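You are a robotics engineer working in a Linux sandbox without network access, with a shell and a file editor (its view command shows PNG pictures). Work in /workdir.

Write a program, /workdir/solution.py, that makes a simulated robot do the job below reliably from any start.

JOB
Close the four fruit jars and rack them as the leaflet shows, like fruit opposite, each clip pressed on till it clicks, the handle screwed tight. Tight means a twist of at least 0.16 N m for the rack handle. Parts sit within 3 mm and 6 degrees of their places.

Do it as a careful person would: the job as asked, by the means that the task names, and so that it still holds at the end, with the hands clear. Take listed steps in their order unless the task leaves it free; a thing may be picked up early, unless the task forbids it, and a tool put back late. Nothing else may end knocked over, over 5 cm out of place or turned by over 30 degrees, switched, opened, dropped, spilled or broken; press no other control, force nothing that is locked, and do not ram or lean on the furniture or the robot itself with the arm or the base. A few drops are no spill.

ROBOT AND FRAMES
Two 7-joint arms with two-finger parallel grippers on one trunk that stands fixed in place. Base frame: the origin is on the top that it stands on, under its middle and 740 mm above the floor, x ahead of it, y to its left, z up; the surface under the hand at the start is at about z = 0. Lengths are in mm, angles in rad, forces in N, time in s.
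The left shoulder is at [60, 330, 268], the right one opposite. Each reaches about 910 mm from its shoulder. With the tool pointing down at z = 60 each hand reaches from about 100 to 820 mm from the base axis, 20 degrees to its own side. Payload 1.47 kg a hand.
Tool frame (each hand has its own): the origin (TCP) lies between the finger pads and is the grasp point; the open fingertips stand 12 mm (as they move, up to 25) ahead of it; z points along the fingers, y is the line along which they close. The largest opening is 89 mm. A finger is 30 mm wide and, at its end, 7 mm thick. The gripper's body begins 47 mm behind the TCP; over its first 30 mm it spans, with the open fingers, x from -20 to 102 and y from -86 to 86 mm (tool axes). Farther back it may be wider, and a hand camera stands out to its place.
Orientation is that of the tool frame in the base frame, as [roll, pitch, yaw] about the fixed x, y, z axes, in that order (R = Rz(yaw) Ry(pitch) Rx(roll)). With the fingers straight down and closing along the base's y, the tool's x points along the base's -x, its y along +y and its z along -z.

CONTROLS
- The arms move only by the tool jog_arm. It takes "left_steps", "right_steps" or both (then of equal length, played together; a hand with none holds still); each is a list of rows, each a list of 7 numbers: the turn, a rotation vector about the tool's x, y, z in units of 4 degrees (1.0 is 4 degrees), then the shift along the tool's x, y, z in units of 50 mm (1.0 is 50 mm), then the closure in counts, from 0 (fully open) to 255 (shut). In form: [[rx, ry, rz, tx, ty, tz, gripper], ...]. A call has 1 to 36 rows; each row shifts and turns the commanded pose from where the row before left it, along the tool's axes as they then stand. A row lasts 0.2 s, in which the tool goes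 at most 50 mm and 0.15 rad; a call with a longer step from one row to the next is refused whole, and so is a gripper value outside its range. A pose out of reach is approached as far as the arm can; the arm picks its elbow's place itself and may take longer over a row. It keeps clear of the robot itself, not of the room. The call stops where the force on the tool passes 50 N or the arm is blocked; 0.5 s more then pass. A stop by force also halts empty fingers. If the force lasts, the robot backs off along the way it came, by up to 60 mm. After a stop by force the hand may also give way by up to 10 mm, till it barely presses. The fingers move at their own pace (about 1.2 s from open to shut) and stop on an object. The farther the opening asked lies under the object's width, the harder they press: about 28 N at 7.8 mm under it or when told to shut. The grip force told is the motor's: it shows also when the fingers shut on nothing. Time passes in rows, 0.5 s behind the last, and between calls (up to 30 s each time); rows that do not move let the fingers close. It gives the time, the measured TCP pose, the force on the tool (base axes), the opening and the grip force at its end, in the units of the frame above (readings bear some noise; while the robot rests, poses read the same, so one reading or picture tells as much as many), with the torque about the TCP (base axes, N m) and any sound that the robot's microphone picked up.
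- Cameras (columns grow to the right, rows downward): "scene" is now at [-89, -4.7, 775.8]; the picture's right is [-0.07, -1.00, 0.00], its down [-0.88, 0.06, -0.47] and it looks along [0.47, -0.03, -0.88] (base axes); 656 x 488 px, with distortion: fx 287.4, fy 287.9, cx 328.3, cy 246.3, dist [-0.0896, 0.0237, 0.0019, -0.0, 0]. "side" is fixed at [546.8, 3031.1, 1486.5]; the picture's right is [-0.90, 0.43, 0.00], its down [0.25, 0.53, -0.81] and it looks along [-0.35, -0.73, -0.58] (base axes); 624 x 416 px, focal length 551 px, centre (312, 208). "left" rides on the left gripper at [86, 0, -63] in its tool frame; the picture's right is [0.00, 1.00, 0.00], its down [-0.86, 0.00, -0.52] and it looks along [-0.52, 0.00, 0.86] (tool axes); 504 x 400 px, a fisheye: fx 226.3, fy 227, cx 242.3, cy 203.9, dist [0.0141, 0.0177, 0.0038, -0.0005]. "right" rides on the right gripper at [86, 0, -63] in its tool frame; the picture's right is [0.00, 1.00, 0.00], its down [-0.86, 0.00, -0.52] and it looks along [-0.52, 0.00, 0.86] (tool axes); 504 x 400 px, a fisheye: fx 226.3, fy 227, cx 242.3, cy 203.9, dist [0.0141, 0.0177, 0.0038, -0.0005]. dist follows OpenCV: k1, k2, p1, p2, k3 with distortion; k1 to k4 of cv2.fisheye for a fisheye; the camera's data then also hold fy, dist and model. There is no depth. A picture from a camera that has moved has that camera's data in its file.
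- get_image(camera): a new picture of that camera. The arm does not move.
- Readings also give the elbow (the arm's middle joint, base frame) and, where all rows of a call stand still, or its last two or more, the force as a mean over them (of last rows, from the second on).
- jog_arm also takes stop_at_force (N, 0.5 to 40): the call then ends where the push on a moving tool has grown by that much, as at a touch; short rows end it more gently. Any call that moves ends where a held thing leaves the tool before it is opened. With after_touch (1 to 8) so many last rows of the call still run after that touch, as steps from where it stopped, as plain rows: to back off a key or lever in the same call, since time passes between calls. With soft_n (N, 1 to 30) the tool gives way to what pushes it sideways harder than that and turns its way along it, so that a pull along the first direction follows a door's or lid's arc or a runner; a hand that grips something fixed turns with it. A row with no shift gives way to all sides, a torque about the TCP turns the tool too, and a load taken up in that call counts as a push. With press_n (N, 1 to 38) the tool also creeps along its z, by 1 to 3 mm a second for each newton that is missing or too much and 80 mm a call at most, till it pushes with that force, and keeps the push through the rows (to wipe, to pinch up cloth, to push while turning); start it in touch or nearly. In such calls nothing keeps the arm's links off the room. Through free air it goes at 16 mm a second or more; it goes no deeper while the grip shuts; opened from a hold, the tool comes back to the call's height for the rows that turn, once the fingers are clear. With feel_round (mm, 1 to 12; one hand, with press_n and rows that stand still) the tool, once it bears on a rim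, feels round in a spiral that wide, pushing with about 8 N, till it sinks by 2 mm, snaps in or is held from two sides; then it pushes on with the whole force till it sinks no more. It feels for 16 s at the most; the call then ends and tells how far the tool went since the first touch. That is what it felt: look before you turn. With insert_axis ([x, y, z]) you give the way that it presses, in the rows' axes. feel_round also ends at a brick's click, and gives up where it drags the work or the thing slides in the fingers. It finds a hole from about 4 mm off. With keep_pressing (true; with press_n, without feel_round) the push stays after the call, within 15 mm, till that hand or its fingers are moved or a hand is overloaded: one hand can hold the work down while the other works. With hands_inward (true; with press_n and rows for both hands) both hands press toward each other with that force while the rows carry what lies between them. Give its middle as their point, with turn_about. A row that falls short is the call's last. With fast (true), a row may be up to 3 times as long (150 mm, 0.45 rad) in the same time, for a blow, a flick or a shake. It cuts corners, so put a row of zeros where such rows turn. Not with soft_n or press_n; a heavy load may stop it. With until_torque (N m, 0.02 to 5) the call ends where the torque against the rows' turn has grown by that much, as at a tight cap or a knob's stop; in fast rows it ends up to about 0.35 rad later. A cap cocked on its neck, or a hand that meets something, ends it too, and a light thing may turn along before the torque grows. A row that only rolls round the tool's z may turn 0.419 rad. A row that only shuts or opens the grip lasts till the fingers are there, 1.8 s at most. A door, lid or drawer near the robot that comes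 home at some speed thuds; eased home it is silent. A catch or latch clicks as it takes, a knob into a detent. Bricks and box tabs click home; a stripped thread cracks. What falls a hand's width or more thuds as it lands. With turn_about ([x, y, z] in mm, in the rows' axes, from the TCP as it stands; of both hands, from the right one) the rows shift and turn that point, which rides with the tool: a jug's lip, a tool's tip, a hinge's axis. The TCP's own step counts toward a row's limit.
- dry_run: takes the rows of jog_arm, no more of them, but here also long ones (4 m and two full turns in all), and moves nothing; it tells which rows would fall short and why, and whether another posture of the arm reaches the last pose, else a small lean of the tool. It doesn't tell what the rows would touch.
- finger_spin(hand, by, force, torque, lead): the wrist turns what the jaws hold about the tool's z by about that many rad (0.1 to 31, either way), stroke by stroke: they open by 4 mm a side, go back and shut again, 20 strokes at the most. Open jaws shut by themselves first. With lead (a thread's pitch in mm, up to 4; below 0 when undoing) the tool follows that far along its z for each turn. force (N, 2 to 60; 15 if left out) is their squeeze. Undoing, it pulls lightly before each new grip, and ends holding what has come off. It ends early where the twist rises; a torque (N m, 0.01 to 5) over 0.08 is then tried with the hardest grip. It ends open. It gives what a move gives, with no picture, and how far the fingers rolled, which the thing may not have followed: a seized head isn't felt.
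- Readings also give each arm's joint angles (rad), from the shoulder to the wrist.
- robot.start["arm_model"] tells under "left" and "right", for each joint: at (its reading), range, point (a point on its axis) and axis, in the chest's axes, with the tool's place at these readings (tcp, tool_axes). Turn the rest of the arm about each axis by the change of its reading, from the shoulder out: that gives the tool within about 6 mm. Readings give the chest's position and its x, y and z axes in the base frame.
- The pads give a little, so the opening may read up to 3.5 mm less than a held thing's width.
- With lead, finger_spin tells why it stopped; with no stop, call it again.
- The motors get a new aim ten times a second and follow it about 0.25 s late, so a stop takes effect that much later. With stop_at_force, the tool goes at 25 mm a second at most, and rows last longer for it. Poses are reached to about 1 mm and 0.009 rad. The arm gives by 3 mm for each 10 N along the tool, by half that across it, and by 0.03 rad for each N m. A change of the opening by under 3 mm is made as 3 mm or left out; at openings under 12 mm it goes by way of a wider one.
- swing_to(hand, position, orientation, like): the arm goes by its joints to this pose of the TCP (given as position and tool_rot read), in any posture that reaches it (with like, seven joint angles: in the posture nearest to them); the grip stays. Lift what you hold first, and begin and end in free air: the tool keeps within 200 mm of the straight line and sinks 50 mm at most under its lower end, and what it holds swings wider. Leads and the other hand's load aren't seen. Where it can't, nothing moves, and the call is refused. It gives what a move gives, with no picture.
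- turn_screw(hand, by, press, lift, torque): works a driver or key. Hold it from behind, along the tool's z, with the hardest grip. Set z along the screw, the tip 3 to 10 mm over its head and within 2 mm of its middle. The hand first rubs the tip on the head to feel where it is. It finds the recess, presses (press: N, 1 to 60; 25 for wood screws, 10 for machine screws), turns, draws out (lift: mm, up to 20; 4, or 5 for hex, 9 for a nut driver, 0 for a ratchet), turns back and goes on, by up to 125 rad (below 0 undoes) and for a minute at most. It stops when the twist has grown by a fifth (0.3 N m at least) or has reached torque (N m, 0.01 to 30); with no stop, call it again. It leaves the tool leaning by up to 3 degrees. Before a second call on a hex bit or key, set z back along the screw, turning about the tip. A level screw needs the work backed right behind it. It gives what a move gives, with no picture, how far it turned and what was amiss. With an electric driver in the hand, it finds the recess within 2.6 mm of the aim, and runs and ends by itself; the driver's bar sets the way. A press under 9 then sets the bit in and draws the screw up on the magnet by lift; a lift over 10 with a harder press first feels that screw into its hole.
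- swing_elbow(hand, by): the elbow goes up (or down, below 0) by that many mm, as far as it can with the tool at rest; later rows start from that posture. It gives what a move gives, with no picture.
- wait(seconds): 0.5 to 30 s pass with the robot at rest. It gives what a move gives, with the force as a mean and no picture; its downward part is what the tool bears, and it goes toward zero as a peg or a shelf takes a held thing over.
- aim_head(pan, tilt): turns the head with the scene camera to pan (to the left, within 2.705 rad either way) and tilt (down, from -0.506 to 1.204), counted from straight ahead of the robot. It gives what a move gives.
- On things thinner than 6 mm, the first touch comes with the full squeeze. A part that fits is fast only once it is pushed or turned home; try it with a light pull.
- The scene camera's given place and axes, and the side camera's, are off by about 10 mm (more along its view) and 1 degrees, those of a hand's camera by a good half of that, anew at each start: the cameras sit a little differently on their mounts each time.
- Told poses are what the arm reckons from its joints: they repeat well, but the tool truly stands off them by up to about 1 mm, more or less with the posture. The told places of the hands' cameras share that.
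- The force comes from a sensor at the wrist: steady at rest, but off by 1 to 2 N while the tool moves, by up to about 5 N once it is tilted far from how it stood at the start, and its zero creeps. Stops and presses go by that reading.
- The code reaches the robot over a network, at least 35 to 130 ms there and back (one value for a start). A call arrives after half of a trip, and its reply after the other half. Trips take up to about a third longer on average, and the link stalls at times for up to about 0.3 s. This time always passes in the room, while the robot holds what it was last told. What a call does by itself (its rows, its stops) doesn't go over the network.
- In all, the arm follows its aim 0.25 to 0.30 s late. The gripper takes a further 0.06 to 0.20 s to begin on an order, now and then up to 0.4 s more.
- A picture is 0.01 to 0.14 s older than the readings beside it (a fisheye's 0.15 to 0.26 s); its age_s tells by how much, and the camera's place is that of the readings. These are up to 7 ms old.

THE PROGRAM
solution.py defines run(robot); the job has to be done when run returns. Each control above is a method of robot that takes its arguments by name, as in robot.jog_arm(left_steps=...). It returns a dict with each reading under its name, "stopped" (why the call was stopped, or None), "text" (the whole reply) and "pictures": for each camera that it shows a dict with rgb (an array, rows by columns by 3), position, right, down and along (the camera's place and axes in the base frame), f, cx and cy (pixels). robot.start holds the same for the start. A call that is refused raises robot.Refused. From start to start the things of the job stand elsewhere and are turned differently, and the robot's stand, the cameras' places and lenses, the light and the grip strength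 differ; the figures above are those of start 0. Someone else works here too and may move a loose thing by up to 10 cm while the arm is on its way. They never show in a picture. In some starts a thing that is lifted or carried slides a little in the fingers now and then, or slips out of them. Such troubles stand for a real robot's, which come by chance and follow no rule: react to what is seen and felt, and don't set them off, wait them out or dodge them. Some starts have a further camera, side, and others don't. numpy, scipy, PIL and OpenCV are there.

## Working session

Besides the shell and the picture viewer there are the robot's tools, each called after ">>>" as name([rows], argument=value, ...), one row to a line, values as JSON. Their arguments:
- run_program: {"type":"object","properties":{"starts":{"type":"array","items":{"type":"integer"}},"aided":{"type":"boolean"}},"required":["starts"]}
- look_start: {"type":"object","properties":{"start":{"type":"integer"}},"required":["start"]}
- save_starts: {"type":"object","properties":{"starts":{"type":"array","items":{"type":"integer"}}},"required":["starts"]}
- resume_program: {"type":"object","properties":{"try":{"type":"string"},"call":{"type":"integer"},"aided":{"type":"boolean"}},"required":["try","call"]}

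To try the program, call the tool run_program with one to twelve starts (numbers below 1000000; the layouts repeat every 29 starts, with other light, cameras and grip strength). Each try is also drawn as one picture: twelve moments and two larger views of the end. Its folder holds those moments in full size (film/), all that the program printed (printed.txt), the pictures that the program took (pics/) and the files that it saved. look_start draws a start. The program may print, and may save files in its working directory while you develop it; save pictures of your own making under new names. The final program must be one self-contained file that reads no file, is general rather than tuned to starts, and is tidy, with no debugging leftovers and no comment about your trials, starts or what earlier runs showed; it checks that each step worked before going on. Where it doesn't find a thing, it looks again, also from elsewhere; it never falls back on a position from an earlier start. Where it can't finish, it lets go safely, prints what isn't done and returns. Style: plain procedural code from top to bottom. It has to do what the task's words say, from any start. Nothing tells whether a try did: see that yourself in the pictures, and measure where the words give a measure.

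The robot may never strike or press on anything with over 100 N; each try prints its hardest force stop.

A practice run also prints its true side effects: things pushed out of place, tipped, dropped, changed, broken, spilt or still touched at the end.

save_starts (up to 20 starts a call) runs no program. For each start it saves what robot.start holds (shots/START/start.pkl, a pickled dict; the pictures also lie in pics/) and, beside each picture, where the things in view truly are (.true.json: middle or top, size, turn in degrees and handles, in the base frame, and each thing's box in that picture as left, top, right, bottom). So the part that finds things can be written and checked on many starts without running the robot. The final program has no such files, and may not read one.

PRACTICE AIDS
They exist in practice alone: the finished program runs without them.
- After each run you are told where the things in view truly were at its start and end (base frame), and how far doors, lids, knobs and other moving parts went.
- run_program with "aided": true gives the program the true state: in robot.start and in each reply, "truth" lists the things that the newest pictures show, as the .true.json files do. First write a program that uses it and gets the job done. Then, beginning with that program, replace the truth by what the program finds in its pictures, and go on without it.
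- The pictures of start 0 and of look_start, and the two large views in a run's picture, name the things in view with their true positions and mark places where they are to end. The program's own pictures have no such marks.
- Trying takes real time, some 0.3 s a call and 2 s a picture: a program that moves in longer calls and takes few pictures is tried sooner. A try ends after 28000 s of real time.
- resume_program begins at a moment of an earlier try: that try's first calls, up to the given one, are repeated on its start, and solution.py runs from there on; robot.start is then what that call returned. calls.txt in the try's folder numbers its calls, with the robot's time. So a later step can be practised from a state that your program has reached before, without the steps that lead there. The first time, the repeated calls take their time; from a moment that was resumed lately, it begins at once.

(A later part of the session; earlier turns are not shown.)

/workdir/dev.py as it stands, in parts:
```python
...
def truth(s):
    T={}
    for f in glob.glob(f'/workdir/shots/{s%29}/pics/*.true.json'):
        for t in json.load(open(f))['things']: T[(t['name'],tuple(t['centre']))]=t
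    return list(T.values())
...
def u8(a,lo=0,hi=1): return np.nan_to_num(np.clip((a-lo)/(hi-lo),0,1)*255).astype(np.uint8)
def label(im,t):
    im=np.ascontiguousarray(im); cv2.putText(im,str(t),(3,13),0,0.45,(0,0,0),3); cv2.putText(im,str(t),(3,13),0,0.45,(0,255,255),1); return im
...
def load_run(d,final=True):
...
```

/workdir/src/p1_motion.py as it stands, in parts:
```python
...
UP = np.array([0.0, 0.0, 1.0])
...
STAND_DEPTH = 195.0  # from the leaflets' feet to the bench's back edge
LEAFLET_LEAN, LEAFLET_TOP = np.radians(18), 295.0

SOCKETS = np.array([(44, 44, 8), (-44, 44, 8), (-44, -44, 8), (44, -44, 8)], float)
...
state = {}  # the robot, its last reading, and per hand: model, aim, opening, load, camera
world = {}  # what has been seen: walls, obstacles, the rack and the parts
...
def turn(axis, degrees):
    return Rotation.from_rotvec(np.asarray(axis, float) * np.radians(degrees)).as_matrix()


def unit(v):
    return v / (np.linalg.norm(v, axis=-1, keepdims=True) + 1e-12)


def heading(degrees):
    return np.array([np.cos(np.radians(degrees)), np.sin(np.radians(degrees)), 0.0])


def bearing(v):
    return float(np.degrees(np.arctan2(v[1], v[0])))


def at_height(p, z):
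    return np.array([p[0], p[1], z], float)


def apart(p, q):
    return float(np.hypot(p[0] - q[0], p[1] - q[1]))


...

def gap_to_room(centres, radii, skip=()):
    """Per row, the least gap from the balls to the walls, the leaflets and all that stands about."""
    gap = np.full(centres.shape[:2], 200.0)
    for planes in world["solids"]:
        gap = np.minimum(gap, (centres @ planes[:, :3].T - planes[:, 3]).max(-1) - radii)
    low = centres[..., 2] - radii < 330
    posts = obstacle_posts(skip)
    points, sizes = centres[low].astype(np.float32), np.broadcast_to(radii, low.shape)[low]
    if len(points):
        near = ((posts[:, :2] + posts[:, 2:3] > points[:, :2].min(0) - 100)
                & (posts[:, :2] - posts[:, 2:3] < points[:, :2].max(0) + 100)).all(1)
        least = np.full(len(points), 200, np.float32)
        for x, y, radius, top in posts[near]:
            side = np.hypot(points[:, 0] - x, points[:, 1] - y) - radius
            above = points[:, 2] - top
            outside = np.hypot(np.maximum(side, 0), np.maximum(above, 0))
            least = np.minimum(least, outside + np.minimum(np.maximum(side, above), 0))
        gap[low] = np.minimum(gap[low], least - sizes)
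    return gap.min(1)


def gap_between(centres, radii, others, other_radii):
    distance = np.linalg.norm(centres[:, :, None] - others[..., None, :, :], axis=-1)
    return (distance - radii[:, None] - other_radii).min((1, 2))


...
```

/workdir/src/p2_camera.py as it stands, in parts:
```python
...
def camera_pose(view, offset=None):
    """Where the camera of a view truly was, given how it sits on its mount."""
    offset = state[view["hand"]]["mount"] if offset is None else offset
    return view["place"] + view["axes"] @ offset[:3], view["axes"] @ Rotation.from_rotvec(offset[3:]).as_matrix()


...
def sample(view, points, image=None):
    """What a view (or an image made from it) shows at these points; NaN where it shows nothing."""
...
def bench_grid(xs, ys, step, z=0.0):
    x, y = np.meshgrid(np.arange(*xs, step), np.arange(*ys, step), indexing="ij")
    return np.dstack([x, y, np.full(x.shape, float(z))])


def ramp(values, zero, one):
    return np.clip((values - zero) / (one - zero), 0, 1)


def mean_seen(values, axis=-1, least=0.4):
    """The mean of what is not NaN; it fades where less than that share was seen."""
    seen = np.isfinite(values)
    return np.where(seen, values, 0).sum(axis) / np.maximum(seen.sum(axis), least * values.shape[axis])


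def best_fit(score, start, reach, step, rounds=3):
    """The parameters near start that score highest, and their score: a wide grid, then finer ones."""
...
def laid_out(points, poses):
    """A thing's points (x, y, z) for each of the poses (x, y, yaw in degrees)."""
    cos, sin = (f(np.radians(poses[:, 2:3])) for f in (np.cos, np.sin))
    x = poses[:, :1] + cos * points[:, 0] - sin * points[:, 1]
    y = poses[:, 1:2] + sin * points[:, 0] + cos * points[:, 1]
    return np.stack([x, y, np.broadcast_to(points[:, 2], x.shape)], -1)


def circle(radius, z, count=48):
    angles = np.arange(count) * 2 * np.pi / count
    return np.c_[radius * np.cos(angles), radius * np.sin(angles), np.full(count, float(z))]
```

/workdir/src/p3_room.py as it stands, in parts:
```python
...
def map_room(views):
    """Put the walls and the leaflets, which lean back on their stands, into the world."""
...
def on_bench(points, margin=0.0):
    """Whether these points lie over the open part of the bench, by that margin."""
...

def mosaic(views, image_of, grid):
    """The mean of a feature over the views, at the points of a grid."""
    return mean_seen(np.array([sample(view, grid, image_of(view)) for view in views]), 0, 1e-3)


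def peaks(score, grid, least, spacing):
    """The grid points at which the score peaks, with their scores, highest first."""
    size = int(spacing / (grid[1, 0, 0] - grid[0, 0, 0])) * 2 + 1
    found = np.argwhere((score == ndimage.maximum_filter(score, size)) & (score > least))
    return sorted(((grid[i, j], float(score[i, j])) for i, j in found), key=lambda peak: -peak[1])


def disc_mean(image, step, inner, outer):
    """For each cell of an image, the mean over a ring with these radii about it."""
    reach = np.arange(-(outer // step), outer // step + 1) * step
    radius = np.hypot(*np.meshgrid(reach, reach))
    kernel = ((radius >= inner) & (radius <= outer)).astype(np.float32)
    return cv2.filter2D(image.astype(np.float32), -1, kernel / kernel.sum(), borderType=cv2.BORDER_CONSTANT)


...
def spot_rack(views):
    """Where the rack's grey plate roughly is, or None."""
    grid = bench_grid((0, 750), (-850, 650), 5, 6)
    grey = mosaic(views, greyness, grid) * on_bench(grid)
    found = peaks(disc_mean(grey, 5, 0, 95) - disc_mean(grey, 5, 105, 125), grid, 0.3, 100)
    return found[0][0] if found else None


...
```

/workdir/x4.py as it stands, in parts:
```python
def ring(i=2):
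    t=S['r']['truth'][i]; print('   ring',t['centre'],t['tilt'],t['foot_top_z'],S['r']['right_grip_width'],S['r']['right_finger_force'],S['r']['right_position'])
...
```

View /workdir/v/a.png

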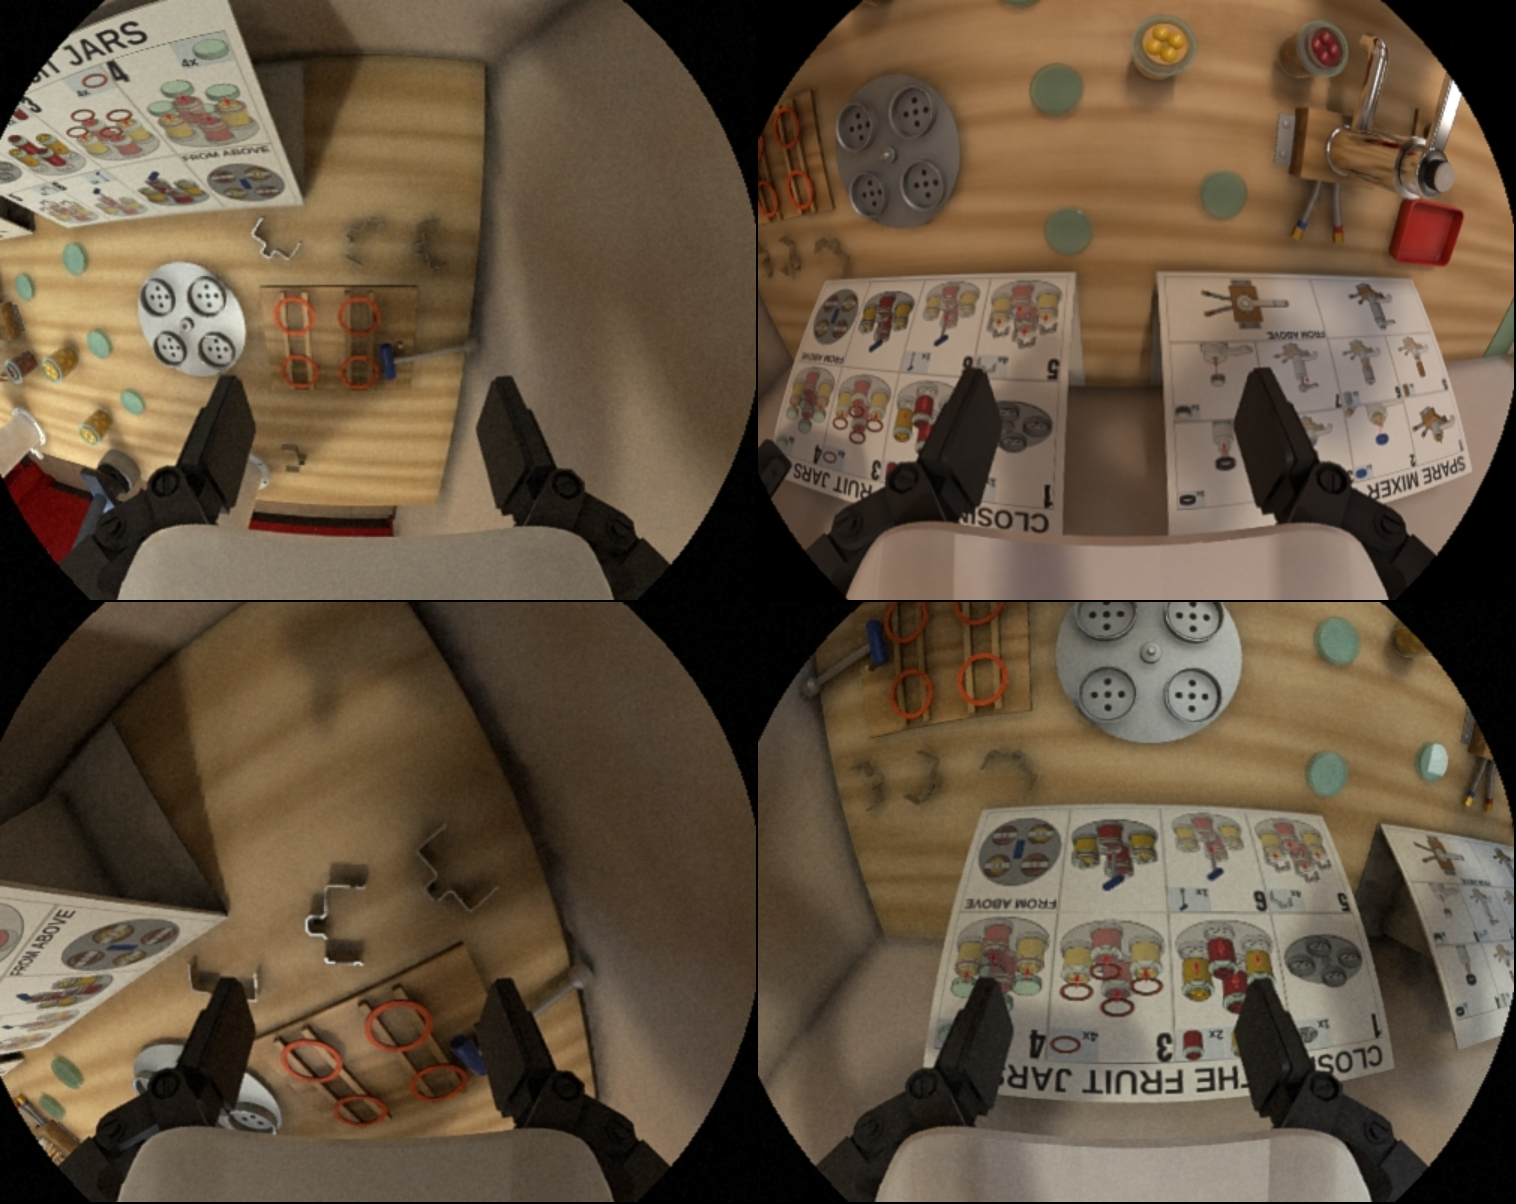

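```bash
cd /workdir && cat > src/p4_parts.py <<'E'


# ---------------------------------------------------------------- round parts

def greenness(view):
    return view["colour"][..., 1] / -0.2


def paleness(view):
    return view["colour"][..., 2] / -0.2


def lid_green(view):
    return np.minimum(ramp(view["colour"][..., 1], -0.18, -0.28), ramp(view["colour"][..., 2], -0.6, -0.5))


def cherry_red(view):
    return np.minimum(ramp(view["colour"][..., 1], 0.1, 0.4), ramp(view["colour"][..., 2], -0.02, -0.15))


def plum_yellow(view):
    return np.minimum(ramp(view["colour"][..., 2], 0.15, 0.45), ramp(view["colour"][..., 1], 0.35, 0.2))


def ring_orange(view):
    return np.minimum(ramp(view["colour"][..., 1], 0.12, 0.5), ramp(view["colour"][..., 2], -0.2, -0.08))


def bar_blue(view):
    red, yellow = view["colour"][..., 1], view["colour"][..., 2]
    return np.minimum(ramp(yellow, -0.42, -0.62), ramp(red, -0.18, -0.3))


# Per kind: the colour that gives it away, the height of that, the radii it fills and those it leaves bare.
MARKS = {"cherry": (cherry_red, 62, (0, 17), (33, 46)), "plum": (plum_yellow, 62, (0, 17), (33, 46)),
         "lid": (lid_green, 10, (0, 25), (34, 44)), "ring": (ring_orange, 19, (23, 28), (0, 17))}
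# Per kind, its round edges: the colour inside, the radius, the lower and the upper height, and a weight.
RIMS = {"cherry": [(greenness, 29, 54, 58, 0.7), (cherry_red, 18.5, 62, 62, 0.3)],
        "plum": [(greenness, 29, 54, 58, 0.7), (plum_yellow, 18.5, 62, 62, 0.3)],
        "lid": [(greenness, 28.3, 1, 13.5, 1.0)],
        "ring": [(ring_orange, 28.5, 0, 3, 0.5), (ring_orange, 22.7, 3, 0, -0.5)],
        "plate": [(paleness, 97, 0, 5, 1.0)]}


def spot_round(views, kind):
    """Rough places of the loose parts of a kind, with scores, the likeliest first."""
    colour, height, filled, bare = MARKS[kind]
    grid = bench_grid((-60, 760), (-850, 700), 3, height)
    image = mosaic(views, colour, grid)
    score = (disc_mean(image, 3, *filled) - disc_mean(image, 3, *bare)) * on_bench(grid, 5)
    return peaks(score, grid, 0.2, 30)


def rim_score(views, rims, centre):
    """A function that tells how well these round edges fit the views for rows of (x, y, z)."""
    normals, probes = circle(1, 0, 60), []
    for view in views:
        eye = camera_pose(view)[0]
        blur = np.linalg.norm(eye - centre) / 230
        for colour, radius, low, high, weight in rims:
            heights = np.where(normals @ (eye - centre) > radius, low, high)[:, None] * UP
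            sides = [np.concatenate([normals * (radius + sign * k * blur) + heights for k in (1.0, 2.2)])
                     for sign in (-np.sign(weight), np.sign(weight))]
            probes.append((view, colour(view), *sides, abs(weight) / len(views)))

    def score(places):
        return sum(weight * mean_seen(np.clip(sample(view, places[:, None] + inner, image)
                                              - sample(view, places[:, None] + outer, image), -0.3, 1))
                   for view, image, inner, outer, weight in probes)

    return score


def fit_round(views, kind, start, reach):
    """The middle of a round part's underside, sought within reach of start, and how well it fits."""
    return best_fit(rim_score(views, RIMS[kind], start), start, (reach, reach, 0), (1.5, 1.5, 1.5))


# ---------------------------------------------------------------- straight edges: the clips and the board

def edge_field(views, grid):
    """Per grid cell, how clearly edges run there in the views, with their doubled angle, as a complex number."""
    step = grid[1, 0, 0] - grid[0, 0, 0]
    total, weights = np.zeros(grid.shape[:2], np.complex64), np.zeros(grid.shape[:2], np.float32)
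    for view in views:
        offset = camera_pose(view)[0] - grid
        distance = np.linalg.norm(offset, axis=-1)
        light = cv2.GaussianBlur(sample(view, grid)[..., 0], (0, 0), 0.5 / step)
        slope = (cv2.Sobel(light, -1, 0, 1) + 1j * cv2.Sobel(light, -1, 1, 0)) / (8 * step)
        size = np.abs(slope) + 1e-6
        weight = np.isfinite(size) * np.minimum(230 / distance, 1.2) ** 3 * (offset[..., 2] / distance) ** 2
        total += weight * np.nan_to_num(slope ** 2 / (size * (size + 0.03)))
        weights += weight
    return ndimage.gaussian_filter(total / np.maximum(weights, 0.4), 0.7 / step)


def strokes(corners, z, mirrored=True):
    """A bent line as strokes: their points about 2 mm apart, and the doubled angle of their normal."""
    result = []
    for side in (1, -1) if mirrored else (1,):
        line = np.array([(side * x, y, z) for x, y in corners], float)
        for a, b in zip(line, line[1:]):
            count = max(int(apart(a, b) / 2), 2)
            result.append((a + (np.arange(count)[:, None] + 0.5) / count * (b - a),
                           -np.exp(2j * np.radians(bearing(b - a)))))
    return result


# A clip's own frame: its length along x. Lying, its hump points along y from the top plate at y = 0.
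CLIP_LYING = strokes([(0, 13), (6.7, 12.5), (6.7, 0), (29.5, 0), (29.8, -26)], 16)
CLIP_STANDING = (strokes([(7, 8), (29.5, 8), (29.5, -8), (7, -8)], 29)
                 + strokes([(0, 8), (6.7, 8), (6.7, -8), (0, -8)], 41.5))
BOARD_EDGE = strokes([(85, 92), (85, -128), (0, -128)], 8) + strokes([(20, 92), (85, 92)], 8)


def stroke_score(views, model, centre, reach, step):
    """A function that tells how well the strokes fit the views for rows of (x, y, yaw)."""
    xs, ys = (centre[0] - reach, centre[0] + reach), (centre[1] - reach, centre[1] + reach)
    fields = {z: edge_field(views, bench_grid(xs, ys, step, z)) for z in {points[0, 2] for points, _ in model}}
    lengths = np.sqrt([len(points) for points, _ in model])

    def score(poses):
        fits = []
        for points, normal in model:
            cells = (laid_out(points, poses)[..., :2] - (xs[0], ys[0])) / step
            edges = ndimage.map_coordinates(fields[points[0, 2]], cells.transpose(2, 0, 1), order=1).mean(1)
            fits.append((edges * np.conj(normal * np.exp(2j * np.radians(poses[:, 2])))).real)
        fits = np.array(fits)
        mean = lengths @ fits / lengths.sum()
        return 0.4 * mean + 0.6 * lengths @ np.minimum(fits, mean) / lengths.sum()

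    return score


def spot_strokes(views, model, grid, yaws):
    """Poses (x, y, yaw) at which the strokes may lie in the grid, the likeliest first."""
    step = grid[1, 0, 0] - grid[0, 0, 0]
    heights = {points[0, 2] for points, _ in model}
    fields = {z: edge_field(views, grid + z * UP) for z in heights}
    half, scores = int(45 / step), []
    for yaw in yaws:
        score = 0
        for z in heights:
            kernel = np.zeros((2 * half + 1, 2 * half + 1), np.complex64)
            for points, normal in model:
                cells = np.round(points @ turn(UP, yaw).T / step).astype(int) + half
                if points[0, 2] == z:
                    np.add.at(kernel, (cells[:, 0], cells[:, 1]), normal * np.exp(2j * np.radians(yaw)))
            score += sum(cv2.filter2D(part(fields[z]).copy(), -1, part(kernel).copy()) for part in (np.real, np.imag))
        scores.append(score / sum(len(points) for points, _ in model))
    best = np.max(scores, 0) * on_bench(grid, -15) * (np.linalg.norm(grid[..., :2] - world["rack"]["pose"][:2], axis=-1) > 100)
    cells = np.dstack([grid[..., :2], np.array(yaws)[np.argmax(scores, 0)]])
    return [cell for cell, _ in peaks(best, cells, 0.08, 10)]


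def fit_clip(views, start, standing, reach):
    """A clip near the pose start, as a part with a score."""
    near = sorted(views, key=lambda view: np.linalg.norm(view["place"] - at_height(start, 0)))[:4]
    score = stroke_score(near, CLIP_STANDING if standing else CLIP_LYING, start, 50 + reach, 0.6)
    best, fit = best_fit(score, start, (reach, reach, 2 * reach), (1.5, 1.5, 3))
    return {"kind": "clip", "at": at_height(best, 0), "yaw": best[2], "standing": standing, "score": fit}


def clip_middle(clip):
    return clip["at"] - (0 if clip["standing"] else 7.5) * heading(clip["yaw"] + 90)


def spot_clips(views, xs, ys):
    """The clips that lie or stand within these bounds, the clearest first."""
    grid, found = bench_grid(xs, ys, 1.5), []
    for standing, model, yaws in ((False, CLIP_LYING, range(0, 360, 6)), (True, CLIP_STANDING, range(0, 180, 6))):
        found += [fit_clip(views, start, standing, 3.1) for start in spot_strokes(views, model, grid, yaws)[:16]]
    clips = []
    for clip in sorted(found, key=lambda clip: -clip["score"]):
        if all(apart(clip_middle(clip), clip_middle(known)) > 30 for known in clips):
            clips.append(clip)
    return clips


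def fit_board(views, rings):
    """The board that four rings lie on in a square, as a part; None where they don't."""
    places = np.array([ring["at"] for ring in rings])
    if len(places) != 4 or np.ptp(np.linalg.norm(places - places.mean(0), axis=1)) > 15:
        return None
    middle = places.mean(0)
    yaw = np.degrees(np.angle(-(((places - middle) @ (1, 1j, 0)) ** 4).sum())) / 4
    score = stroke_score(views, BOARD_EDGE, middle, 175, 1.5)
    fits = [best_fit(score, (*middle[:2], yaw + quarter), (4, 4, 0), (2, 2, 2), 1) for quarter in range(0, 360, 90)]
    best, _ = max(fits, key=lambda fit: fit[1])
    return {"kind": "board", "at": at_height(best, 0), "yaw": best[2]}


# ---------------------------------------------------------------- the handle

def blue_blob(view, near, reach):
    """The blue bar in the level plane through near: its middle there and its bearing, or None."""
    grid = bench_grid((near[0] - reach, near[0] + reach), (near[1] - reach, near[1] + reach), 0.7, near[2])
    blue = sample(view, grid, bar_blue(view))
    labels, count = ndimage.label(ndimage.binary_closing(blue > 0.4, iterations=3))
    if not count:
        return None
    blob = ndimage.binary_fill_holes(labels == np.bincount(labels.ravel())[1:].argmax() + 1)
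    fringe = ndimage.binary_dilation(blob, iterations=2)
    cut = np.isnan(blue[fringe]).sum() > 25 or fringe.sum() > fringe[1:-1, 1:-1].sum()
    if cut or not 650 < blob.sum() * 0.49 < 2300:
        return None
    return grid[blob].mean(0), bearing(np.linalg.eigh(np.cov(grid[blob][:, :2].T))[1][:, 1])


def spot_handle(views):
    """Roughly where the handle's bar is, whether the handle lies or stands; None if nowhere."""
    found = []
    for height in (10, 25, 60, 100, HANDLE_LENGTH):
        grid = bench_grid((-60, 760), (-850, 700), 3, height)
        blue = mosaic(views, bar_blue, grid)
        found += peaks(disc_mean(blue, 3, 0, 20) * on_bench(grid, -25), grid, 0.15, 40)[:1]
    return max(found, key=lambda peak: peak[1])[0] if found else None


def fit_handle(views, near):
    """The handle with its bar near that point, as a part; None unless two views show the bar."""
    blobs = [(view, blue_blob(view, near, 70)) for view in views]
    blobs = [(view, camera_pose(view)[0], *blob) for view, blob in blobs if blob]
    blobs = sorted(blobs, key=lambda blob: np.linalg.norm(blob[1] - near))[:4]
    if len(blobs) < 2:
        return None
    across = [(np.eye(3) - np.outer(unit(p - eye), unit(p - eye))) / np.sum((p - eye) ** 2) for _, eye, p, _ in blobs]
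    steady = np.diag([0, 0, 2e-8])
    bar = np.linalg.solve(sum(across) + steady, sum(a @ blob[1] for a, blob in zip(across, blobs)) + steady @ near)
    handle = {"kind": "handle", "at": bar, "yaw": blobs[0][3], "standing": bar[2] > HANDLE_LENGTH - 10, "score": 1.0}
    if handle["standing"]:
        return {**handle, "at": at_height(bar, HANDLE_LENGTH), "stem": -UP}
    lengths = np.arange(14, HANDLE_LENGTH - 1, 2.5)
    radii = np.where(lengths > HANDLE_LENGTH - 14, 10.5, 5)[:, None]

    def score(angles):
        yaw, pitch = np.radians(angles.T)
        stems = np.c_[np.cos(yaw) * np.cos(pitch), np.sin(yaw) * np.cos(pitch), np.sin(pitch)][:, None]
        line, total = bar + lengths[:, None] * stems, 0
        for view, eye, _, _ in blobs:
            sides, pale = unit(np.cross(stems, eye - line)), paleness(view)
            for sign in (-1, 1):
                inner, outer = (sample(view, line + sign * sides * (radii + k), pale) for k in (-1.6, 1.6))
                total += mean_seen(np.clip(inner - outer, -0.5, 1))
        return total / (2 * len(blobs)) - (line[:, -1, 2] < 5)

    fits = [best_fit(score, (handle["yaw"] + side, 0), (12, 30), (1.5, 1.5)) for side in (-90, 90)]
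    (yaw, pitch), fit = max(fits, key=lambda fit: fit[1])
    return {**handle, "stem": heading(yaw) * np.cos(np.radians(pitch)) + UP * np.sin(np.radians(pitch)), "score": fit}


# ---------------------------------------------------------------- what is in the way

def posts_of(part):
    """Upright cylinders (x, y, radius, top) that hold a part."""
    kind, (x, y, z) = part["kind"], part["at"]
    if kind == "rack":
        return [(x, y, 97, 19), (x, y, 11, 29)]
    if kind == "board":
        return [(*(part["at"] + 96 * heading(part["yaw"] - 90))[:2], 5, 22)]
    if kind == "clip":
        model = CLIP_STANDING if part["standing"] else CLIP_LYING
        points = np.concatenate([points[::2] for points, _ in model]) @ turn(UP, part["yaw"]).T + part["at"]
        return [(px, py, 2.5, top) for px, py, top in points]
    if kind == "handle":
        bar = [(part["at"] + k * heading(part["yaw"]), 10) for k in range(-21, 22, 7)]
        stem = [(part["at"] + k * part["stem"], 6 if k < 120 else 12) for k in range(14, 130, 7)]
        return [(p[0], p[1], radius, p[2] + radius) for p, radius in bar + stem]
    return [(x, y, 29, z + {"cherry": 69, "plum": 69, "lid": 14, "ring": 3}[kind])]


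def solids_of(part):
    """The board and its rails as boxes, each the rows (normal, offset) of its faces."""
    if part["kind"] != "board":
        return []
    normals = np.array([heading(part["yaw"] + quarter) for quarter in range(0, 360, 90)] + [UP])
    boxes = [(85, 92, 85, 128, 8)] + [(76, y + 4, 76, 4 - y, 16) for y in (-61, -29, 29, 61)]
    return [np.c_[normals, normals @ part["at"] + box] for box in boxes]


def bare_wood(view):
    """1 where a view shows the plain bench, 0 where it shows anything else."""
    light, red, yellow = cv2.split(cv2.GaussianBlur(np.nan_to_num(view["colour"]), (0, 0), 1.0))
    slope = np.hypot(cv2.Sobel(light, -1, 1, 0), cv2.Sobel(light, -1, 0, 1)) / 8
    thing = ((np.abs(red - 0.015) > 0.145) | (np.abs(yellow - 0.035) > 0.185) | (slope > 0.05)).astype(np.uint8)
    thing = cv2.morphologyEx(thing, cv2.MORPH_CLOSE, cv2.getStructuringElement(cv2.MORPH_ELLIPSE, (11, 11)))
    blank = cv2.dilate(np.isnan(view["colour"][..., 0]).astype(np.uint8), np.ones((9, 9))) > 0
    return np.where(blank, np.nan, 1 - thing).astype(np.float32)


def map_clutter(views, slack):
    """Carve out of the space over the bench all that some view sees through; the rest is clutter."""
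    grid = bench_grid(*CLUTTER_AREA, CELL)
    corner, heights = grid[0, 0, :2], np.arange(CELL / 2, 290, CELL)
    bare, hidden = (np.zeros((len(heights), *grid.shape[:2]), np.float32) for _ in range(2))
    posts = np.concatenate([FIXED_POSTS] + [posts_of(part) for part in world["parts"]])
    for view in views:
        eye = camera_pose(view)[0]
        image = sample(view, grid, bare_wood(view))
        image[ndimage.binary_dilation(image < 0.7, np.ones((2 * slack + 1,) * 2))] = 0
        known = ~on_bench(grid, 8) | (np.linalg.norm(grid - eye, axis=-1) > 1.9 * eye[2])
        for x, y, radius, top in posts:
            for scale in eye[2] / (eye[2] - np.linspace(0, min(top, eye[2] - 60), int(top / 20) + 2)):
                middle = eye[:2] + ((x, y) - eye[:2]) * scale
                known |= np.linalg.norm(grid[..., :2] - middle, axis=-1) < radius * scale + 8 + 2 * CELL * slack
        for planes in [planes for part in world["parts"] for planes in solids_of(part)]:
            known |= (grid @ planes[:4, :3].T - planes[:4, 3]).max(-1) < 14 + 2 * CELL * slack
        image[known & ~(image > 0.7)] = np.nan
        for level, z in enumerate(heights[heights < eye[2] - 40]):
            scale = eye[2] / (eye[2] - z)
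            row, column = (corner - eye[:2]) * (scale - 1) / CELL
            seen = cv2.warpAffine(image, np.array([[scale, 0, column], [0, scale, row]]), image.shape[::-1],
                                  flags=cv2.INTER_NEAREST | cv2.WARP_INVERSE_MAP, borderValue=np.nan)
            bare[level] += seen > 0.7
            hidden[level] += seen <= 0.7
    solid = (hidden >= 3) & (bare <= 0.15 * hidden) & on_bench(grid, 8)
    labels, _ = ndimage.label(ndimage.binary_dilation(solid), np.ones((3, 3, 3)))
    solid &= np.isin(labels, np.flatnonzero(np.bincount(labels[0].ravel()) >= 25))
    world["heights"] = (solid * (heights[:, None, None] + CELL / 2)).max(0)
    clear_clutter([])


def clear_clutter(parts):
    """Drop low clutter that has turned out to be these parts, and work out the distances to the rest."""
    grid, heights = bench_grid(*CLUTTER_AREA, CELL), world["heights"]
    for part in parts:
        for x, y, radius, top in posts_of(part):
            heights[(np.linalg.norm(grid[..., :2] - (x, y), axis=-1) < radius + 28) & (heights < top + 70)] = 0
    free = np.arange(0, 360, CELL) > heights[..., None] - 1e-3
    free[0, 0, 0] = False
    world["clutter"] = (ndimage.distance_transform_edt(free) * CELL - CELL / 2).astype(np.float32)
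E
python - <<'E'
s=open('/workdir/src/p1_motion.py').read()
s=s.replace("LEAFLET_LEAN, LEAFLET_TOP = np.radians(18), 295.0\n","""LEAFLET_LEAN, LEAFLET_TOP = np.radians(20), 325.0
FIXED_POSTS = np.array([(60, 330, 66, 12), (60, 330, 52, 190), (60, -330, 66, 12), (60, -330, 52, 190),
                        (0, 0, 60, 200)], float)
CLUTTER_AREA, CELL = ((-60, 760), (-850, 750)), 6.0
HANDLE_LENGTH = 134.6  # from its foot to the middle of its bar
""")
a=s.index("def gap_to_room"); b=s.index("def gap_between")
s=s[:a]+'''def gap_to_room(centres, radii, skip=()):
    """Per row, the least gap from the balls to the walls, the leaflets, the clutter and the parts."""
    parts = [part for part in world["parts"] if not any(part is skipped for skipped in skip)]
    cells = (centres - (CLUTTER_AREA[0][0], CLUTTER_AREA[1][0], 0)) / CELL
    gap = ndimage.map_coordinates(world["clutter"], cells.transpose(2, 0, 1), order=1, mode="nearest")
    for planes in world["solids"] + [planes for part in parts for planes in solids_of(part)]:
        gap = np.minimum(gap, (centres @ planes[:, :3].T - planes[:, 3]).max(-1))
    for posts in [FIXED_POSTS[:2], FIXED_POSTS[2:4], FIXED_POSTS[4:]] + [np.array(posts_of(part)) for part in parts]:
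        extent = np.ptp(posts[:, :2], axis=0).max() + posts[:, 2].max()
        near = ((np.abs(centres[..., :2] - posts[0, :2]).max(-1) < extent + radii + 40)
                & (centres[..., 2] < posts[:, 3].max() + radii + 40))
        points = centres[near][:, None]
        side = np.hypot(points[..., 0] - posts[:, 0], points[..., 1] - posts[:, 1]) - posts[:, 2]
        above = points[..., 2] - posts[:, 3]
        outside = np.hypot(np.maximum(side, 0), np.maximum(above, 0))
        gap[near] = np.minimum(gap[near], (outside + np.minimum(np.maximum(side, above), 0)).min(1))
    return np.minimum((gap - radii).min(1), 40)


'''+s[b:]
open('/workdir/src/p1_motion.py','w').write(s)
s=open('/workdir/src/p3_room.py').read()
s=s.replace('''def mosaic(''','''def blank_leaflets(view):
    """Blank out the leaflets in a view, for their drawings look like the parts."""
    eye, axes = camera_pose(view)
    rays = state[view["hand"]]["rays"][::2, ::2] @ axes.T.astype(np.float32)
    back = world["solids"][1] * -1
    for planes in world["solids"][2:]:
        planes = np.concatenate([planes, back, [(*-UP, 0)]])
        speed = rays @ planes[:, :3].T
        when = (planes[:, 3] - planes[:, :3] @ eye) / (speed + 1e-9)
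        inside = np.where(speed < 0, when, 0).max(-1) < np.where(speed > 0, when, 1e9).min(-1)
        view["colour"][np.kron(inside, np.ones((2, 2), bool))[:view["rgb"].shape[0], :view["rgb"].shape[1]]] = np.nan
    return view


def mosaic(''')
open('/workdir/src/p3_room.py','w').write(s)
E
cat > t8.py <<'E'
exec(open('dev.py').read())
ims=[]
for d in('024_start5','024_start12','024_start14','024_start4'):
    V=load_run(d); s=int(d.split('start')[1]); T=truth(s); W=[v for v in V if 'overview' in v['tag']]; map_room(W); t=time.time()
    for v in V: blank_leaflets(v)
    r=spot_rack(W); world['rack']={'kind':'rack','at':at_height(r,0),'pose':np.r_[r[:2],0]}; world['parts']=[world['rack']]
    for kind,name in(('cherry','cherry jar'),('plum','yellow plum jar'),('lid','glass lid'),('ring','rubber ring')):
        f=spot_round(W,kind); out=[]; P=[np.array(x['centre'],float) for x in T if x['name']==name]
        for p,sc in f[:6]:
            near=sorted(V[2:],key=lambda v:np.linalg.norm(v['place']-p))[:3]
            q,fs=fit_round(near,kind,at_height(p,16*(kind=='ring')),6); e=min(P,key=lambda c:apart(c,q))
            out.append((round(sc,2),round(fs,2),*np.round((q-e)[:2],1).tolist()))
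            if apart(q,e)<8: world['parts'].append(dict(kind=kind,at=q))
        print(kind,out)
    b=fit_board(W,[p for p in world['parts'] if p['kind']=='ring']); print(b); world['parts']+=[b] if b else []
    h=spot_handle(W); H=fit_handle(W,h); print(h,H,'\n',fit_handle(V[2:],h)); world['parts']+=[H] if H else []; print('t',time.time()-t)
    map_clutter(W+V[:2],0); print('t',time.time()-t)
    ims.append(label(cv2.resize(cv2.applyColorMap(top(u8(world['heights'],0,300)),cv2.COLORMAP_TURBO),None,fx=3,fy=3,interpolation=0),d))
    map_clutter(W+V[:2],1)
    ims.append(label(cv2.resize(cv2.applyColorMap(top(u8(world['heights'],0,300)),cv2.COLORMAP_TURBO),None,fx=3,fy=3,interpolation=0),d))
    L=[v for v in V if v['tag'].endswith('run/look_at')]
    C=spot_clips(L,(-40,740),(-world['bench']['edge']-20,0)); print('t',time.time()-t)
    print([(round(c['score'],2),*np.round(clip_middle(c)[:2]).tolist(),round(c['yaw']),c['standing']) for c in C[:8]]); print([(x['centre'],x['yaw']) for x in T if 'clip' in x['name']])
grid(ims,2)
E
python t8.py
```

```text
cherry [(0.61, 0.21, -1.5, 1.1), (0.5, 0.33, -1.1, 1.3), (0.38, 0.17, 140.9, 421.7), (0.27, 0.01, -241.4, 415.7)]
plum [(0.87, 0.28, -1.0, 3.7), (0.48, 0.55, -1.4, -0.6), (0.43, 0.01, 10.7, 49.1), (0.39, 0.03, 480.9, -109.1)]
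lid [(0.97, 0.19, -0.4, 1.9), (0.96, 0.56, -0.1, 0.5), (0.92, 0.61, -0.8, 0.9), (0.9, 0.39, -1.7, -0.5)]
ring [(0.7, 0.67, -0.8, -0.0), (0.69, 0.7, -0.6, 0.2), (0.69, 0.67, -1.0, 0.9), (0.65, 0.47, -1.4, 0.3), (0.37, 0.24, 91.5, 948.5), (0.35, 0.22, 46.5, 948.0)]
{'kind': 'board', 'at': array([ 353.04 , -520.662,    0.   ]), 'yaw': np.float64(0.2852828101669087)}
[ 495. -580.   10.] {'kind': 'handle', 'at': array([ 497.29810497, -579.93400045,    7.94172044]), 'yaw': 173.0472711047833, 'standing': np.False_, 'score': 0.5144171516100565, 'stem': array([0.13054443, 0.99095137, 0.03120142])} 
 {'kind': 'handle', 'at': array([ 498.41899457, -581.16112082,   11.50758848]), 'yaw': 172.30196740218648, 'standing': np.False_, 'score': 0.773268345879157, 'stem': array([ 0.13809444,  0.9903637 , -0.01047178])}
t 1.5133605003356934
t 2.978856325149536
t 8.166827917098999
[(0.5, 610.0, -572.0, 157, False), (0.49, 241.0, -703.0, 351, False), (0.47, 122.0, -527.0, 256, False), (0.42, 496.0, -677.0, 166, False), (0.25, 290.0, -460.0, 96, False), (0.21, 202.0, -70.0, 313, False), (0.2, 326.0, -507.0, 0, False), (0.19, 359.0, -460.0, 269, False)]
[([125.0, -529.0, 8.0], 79.0), ([242.0, -701.0, 8.0], 171.0), ([610.0, -570.0, 8.0], -23.0)]
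cherry [(0.45, 0.29, -1.9, 0.3), (0.4, 0.56, -0.5, -0.5), (0.38, 0.01, 201.8, 217.5), (0.37, 0.07, 163.6, 216.9), (0.28, 0.01, -328.2, 155.5)]
plum [(0.66, 0.4, 0.1, 0.6), (0.52, 0.26, -1.0, 0.6), (0.3, 0.02, 389.4, -557.7)]
lid [(0.96, 0.66, -0.4, -1.1), (0.95, 0.43, -1.1, -0.7), (0.95, 0.58, 0.1, 0.5), (0.94, 0.44, 0.0, -0.8)]
ring [(0.79, 0.72, 0.1, 0.9), (0.75, 0.73, 0.1, -0.2), (0.73, 0.7, 0.4, 0.3), (0.68, 0.45, 0.5, -0.3), (0.34, 0.14, -44.9, 22.5), (0.33, 0.16, -44.3, -22.3)]
{'kind': 'board', 'at': array([ 354.264, -523.645,    0.   ]), 'yaw': np.float64(0.10462855241413765)}
[ 15.  662.  134.6] None 
 None
t 1.7471120357513428
t 2.823211908340454
t 7.355592489242554
[(0.54, 497.0, -663.0, 14, False), (0.54, 105.0, -449.0, 180, False), (0.53, 502.0, -459.0, 54, False), (0.48, 504.0, -574.0, 330, False), (0.25, 292.0, -461.0, 92, False), (0.23, 298.0, -643.0, 3, True), (0.21, 360.0, -461.0, 270, False), (0.2, 368.0, -718.0, 178, False)]
[([505.0, -573.0, 8.0], 148.0), ([502.0, -458.0, 8.0], -126.0), ([106.0, -449.0, 8.0], 0.0)]
cherry [(0.6, 0.38, -4.8, 4.0), (0.51, 0.0, -8.9, -7.9), (0.43, 0.05, 315.9, 380.6), (0.41, 0.0, -291.9, -533.9)]
plum [(0.76, 0.17, -0.7, -1.1), (0.69, 0.56, -1.7, -0.7), (0.41, 0.01, 435.9, -310.0)]
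lid [(0.95, 0.67, -0.2, -0.4), (0.95, 0.36, -1.4, 0.5), (0.95, 0.12, 0.2, -0.7), (0.94, 0.0, -9.9, -8.9)]
ring [(0.74, 0.77, -1.0, -0.8), (0.73, 0.7, -0.8, -0.3), (0.73, 0.66, -0.7, 0.0), (0.71, 0.72, -1.0, -0.7), (0.38, 0.16, 92.3, 949.5), (0.36, 0.14, 46.4, 949.4)]
{'kind': 'board', 'at': array([ 353.915, -320.659,    0.   ]), 'yaw': np.float64(0.032253594276864174)}
[ 426. -517.   10.] {'kind': 'handle', 'at': array([ 425.82903371, -518.53901862,   11.9090245 ]), 'yaw': 74.58920879166963, 'standing': np.False_, 'score': 0.7273027896881104, 'stem': array([-0.95770059,  0.28679186,  0.02366446])} 
 {'kind': 'handle', 'at': array([ 425.27804127, -517.90878519,   11.6065997 ]), 'yaw': 73.01344421844338, 'standing': np.False_, 'score': 0.8435670932133993, 'stem': array([-0.96301057,  0.26943107,  0.00418878])}
t 1.5378074645996094
t 3.0044426918029785
t 7.865529298782349
[(0.58, 192.0, -325.0, 93, False), (0.57, 609.0, -418.0, 64, False), (0.54, 497.0, -356.0, 157, False), (0.53, 502.0, -458.0, 1, False), (0.2, 689.0, -536.0, 0, True), (0.2, 424.0, -482.0, 251, False), (0.19, 610.0, -520.0, 1, True), (0.19, 374.0, -519.0, -2, True)]
[([609.0, -417.0, 8.0], -115.0), ([498.0, -356.0, 8.0], -22.0), ([192.0, -324.0, 8.0], -85.0)]
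cherry [(0.67, 0.73, 0.6, -0.5), (0.63, 0.23, -0.2, -0.2), (0.4, 0.09, 245.9, 448.6)]
plum [(0.76, 0.23, -1.0, -0.4), (0.67, 0.62, -0.0, -0.3), (0.4, 0.02, 349.2, -413.4)]
lid [(0.95, 0.2, -2.1, 0.1), (0.95, 0.42, -1.8, -0.4), (0.94, 0.0, -9.9, -8.9), (0.94, 0.2, 0.5, -0.4)]
ring [(0.8, 0.66, 0.6, -1.1), (0.79, 0.73, 0.0, 0.0), (0.74, 0.52, 0.4, -0.2), (0.72, 0.74, 0.0, 0.0), (0.4, 0.24, 70.9, 953.2), (0.37, 0.24, 113.3, 953.5)]
{'kind': 'board', 'at': array([ 282.56 , -423.245,    0.   ]), 'yaw': np.float64(-2.196541333105339)}
[ 168. -373.   10.] {'kind': 'handle', 'at': array([ 170.55258545, -370.38483665,   13.53742793]), 'yaw': -172.16761676710237, 'standing': np.False_, 'score': 0.5841438919305801, 'stem': array([ 0.14720059, -0.98583862,  0.0803381 ])} 
 {'kind': 'handle', 'at': array([ 170.98805904, -370.83293218,   12.39022437]), 'yaw': -171.30849487622342, 'standing': np.False_, 'score': 0.8175046791632969, 'stem': array([ 0.14475204, -0.98843395,  0.04522351])}
t 1.568228006362915
t 3.2869153022766113
t 8.809154033660889
[(0.57, 174.0, -285.0, 355, False), (0.55, 527.0, -538.0, 248, False), (0.49, 460.0, -472.0, 79, False), (0.31, 446.0, -405.0, 11, True), (0.2, 290.0, -31.0, 340, False), (0.19, 180.0, -404.0, 96, True), (0.18, 170.0, -620.0, 179, False), (0.16, 384.0, -620.0, 180, False)]
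[([174.0, -284.0, 8.0], 175.0), ([448.0, -405.0, 21.0], 11.0), ([459.0, -471.0, 8.0], -99.0)]/workdir/src/p4_parts.py:92: RuntimeWarning: invalid value encountered in divide
  total += weight * np.nan_to_num(slope ** 2 / (size * (size + 0.03)))
```

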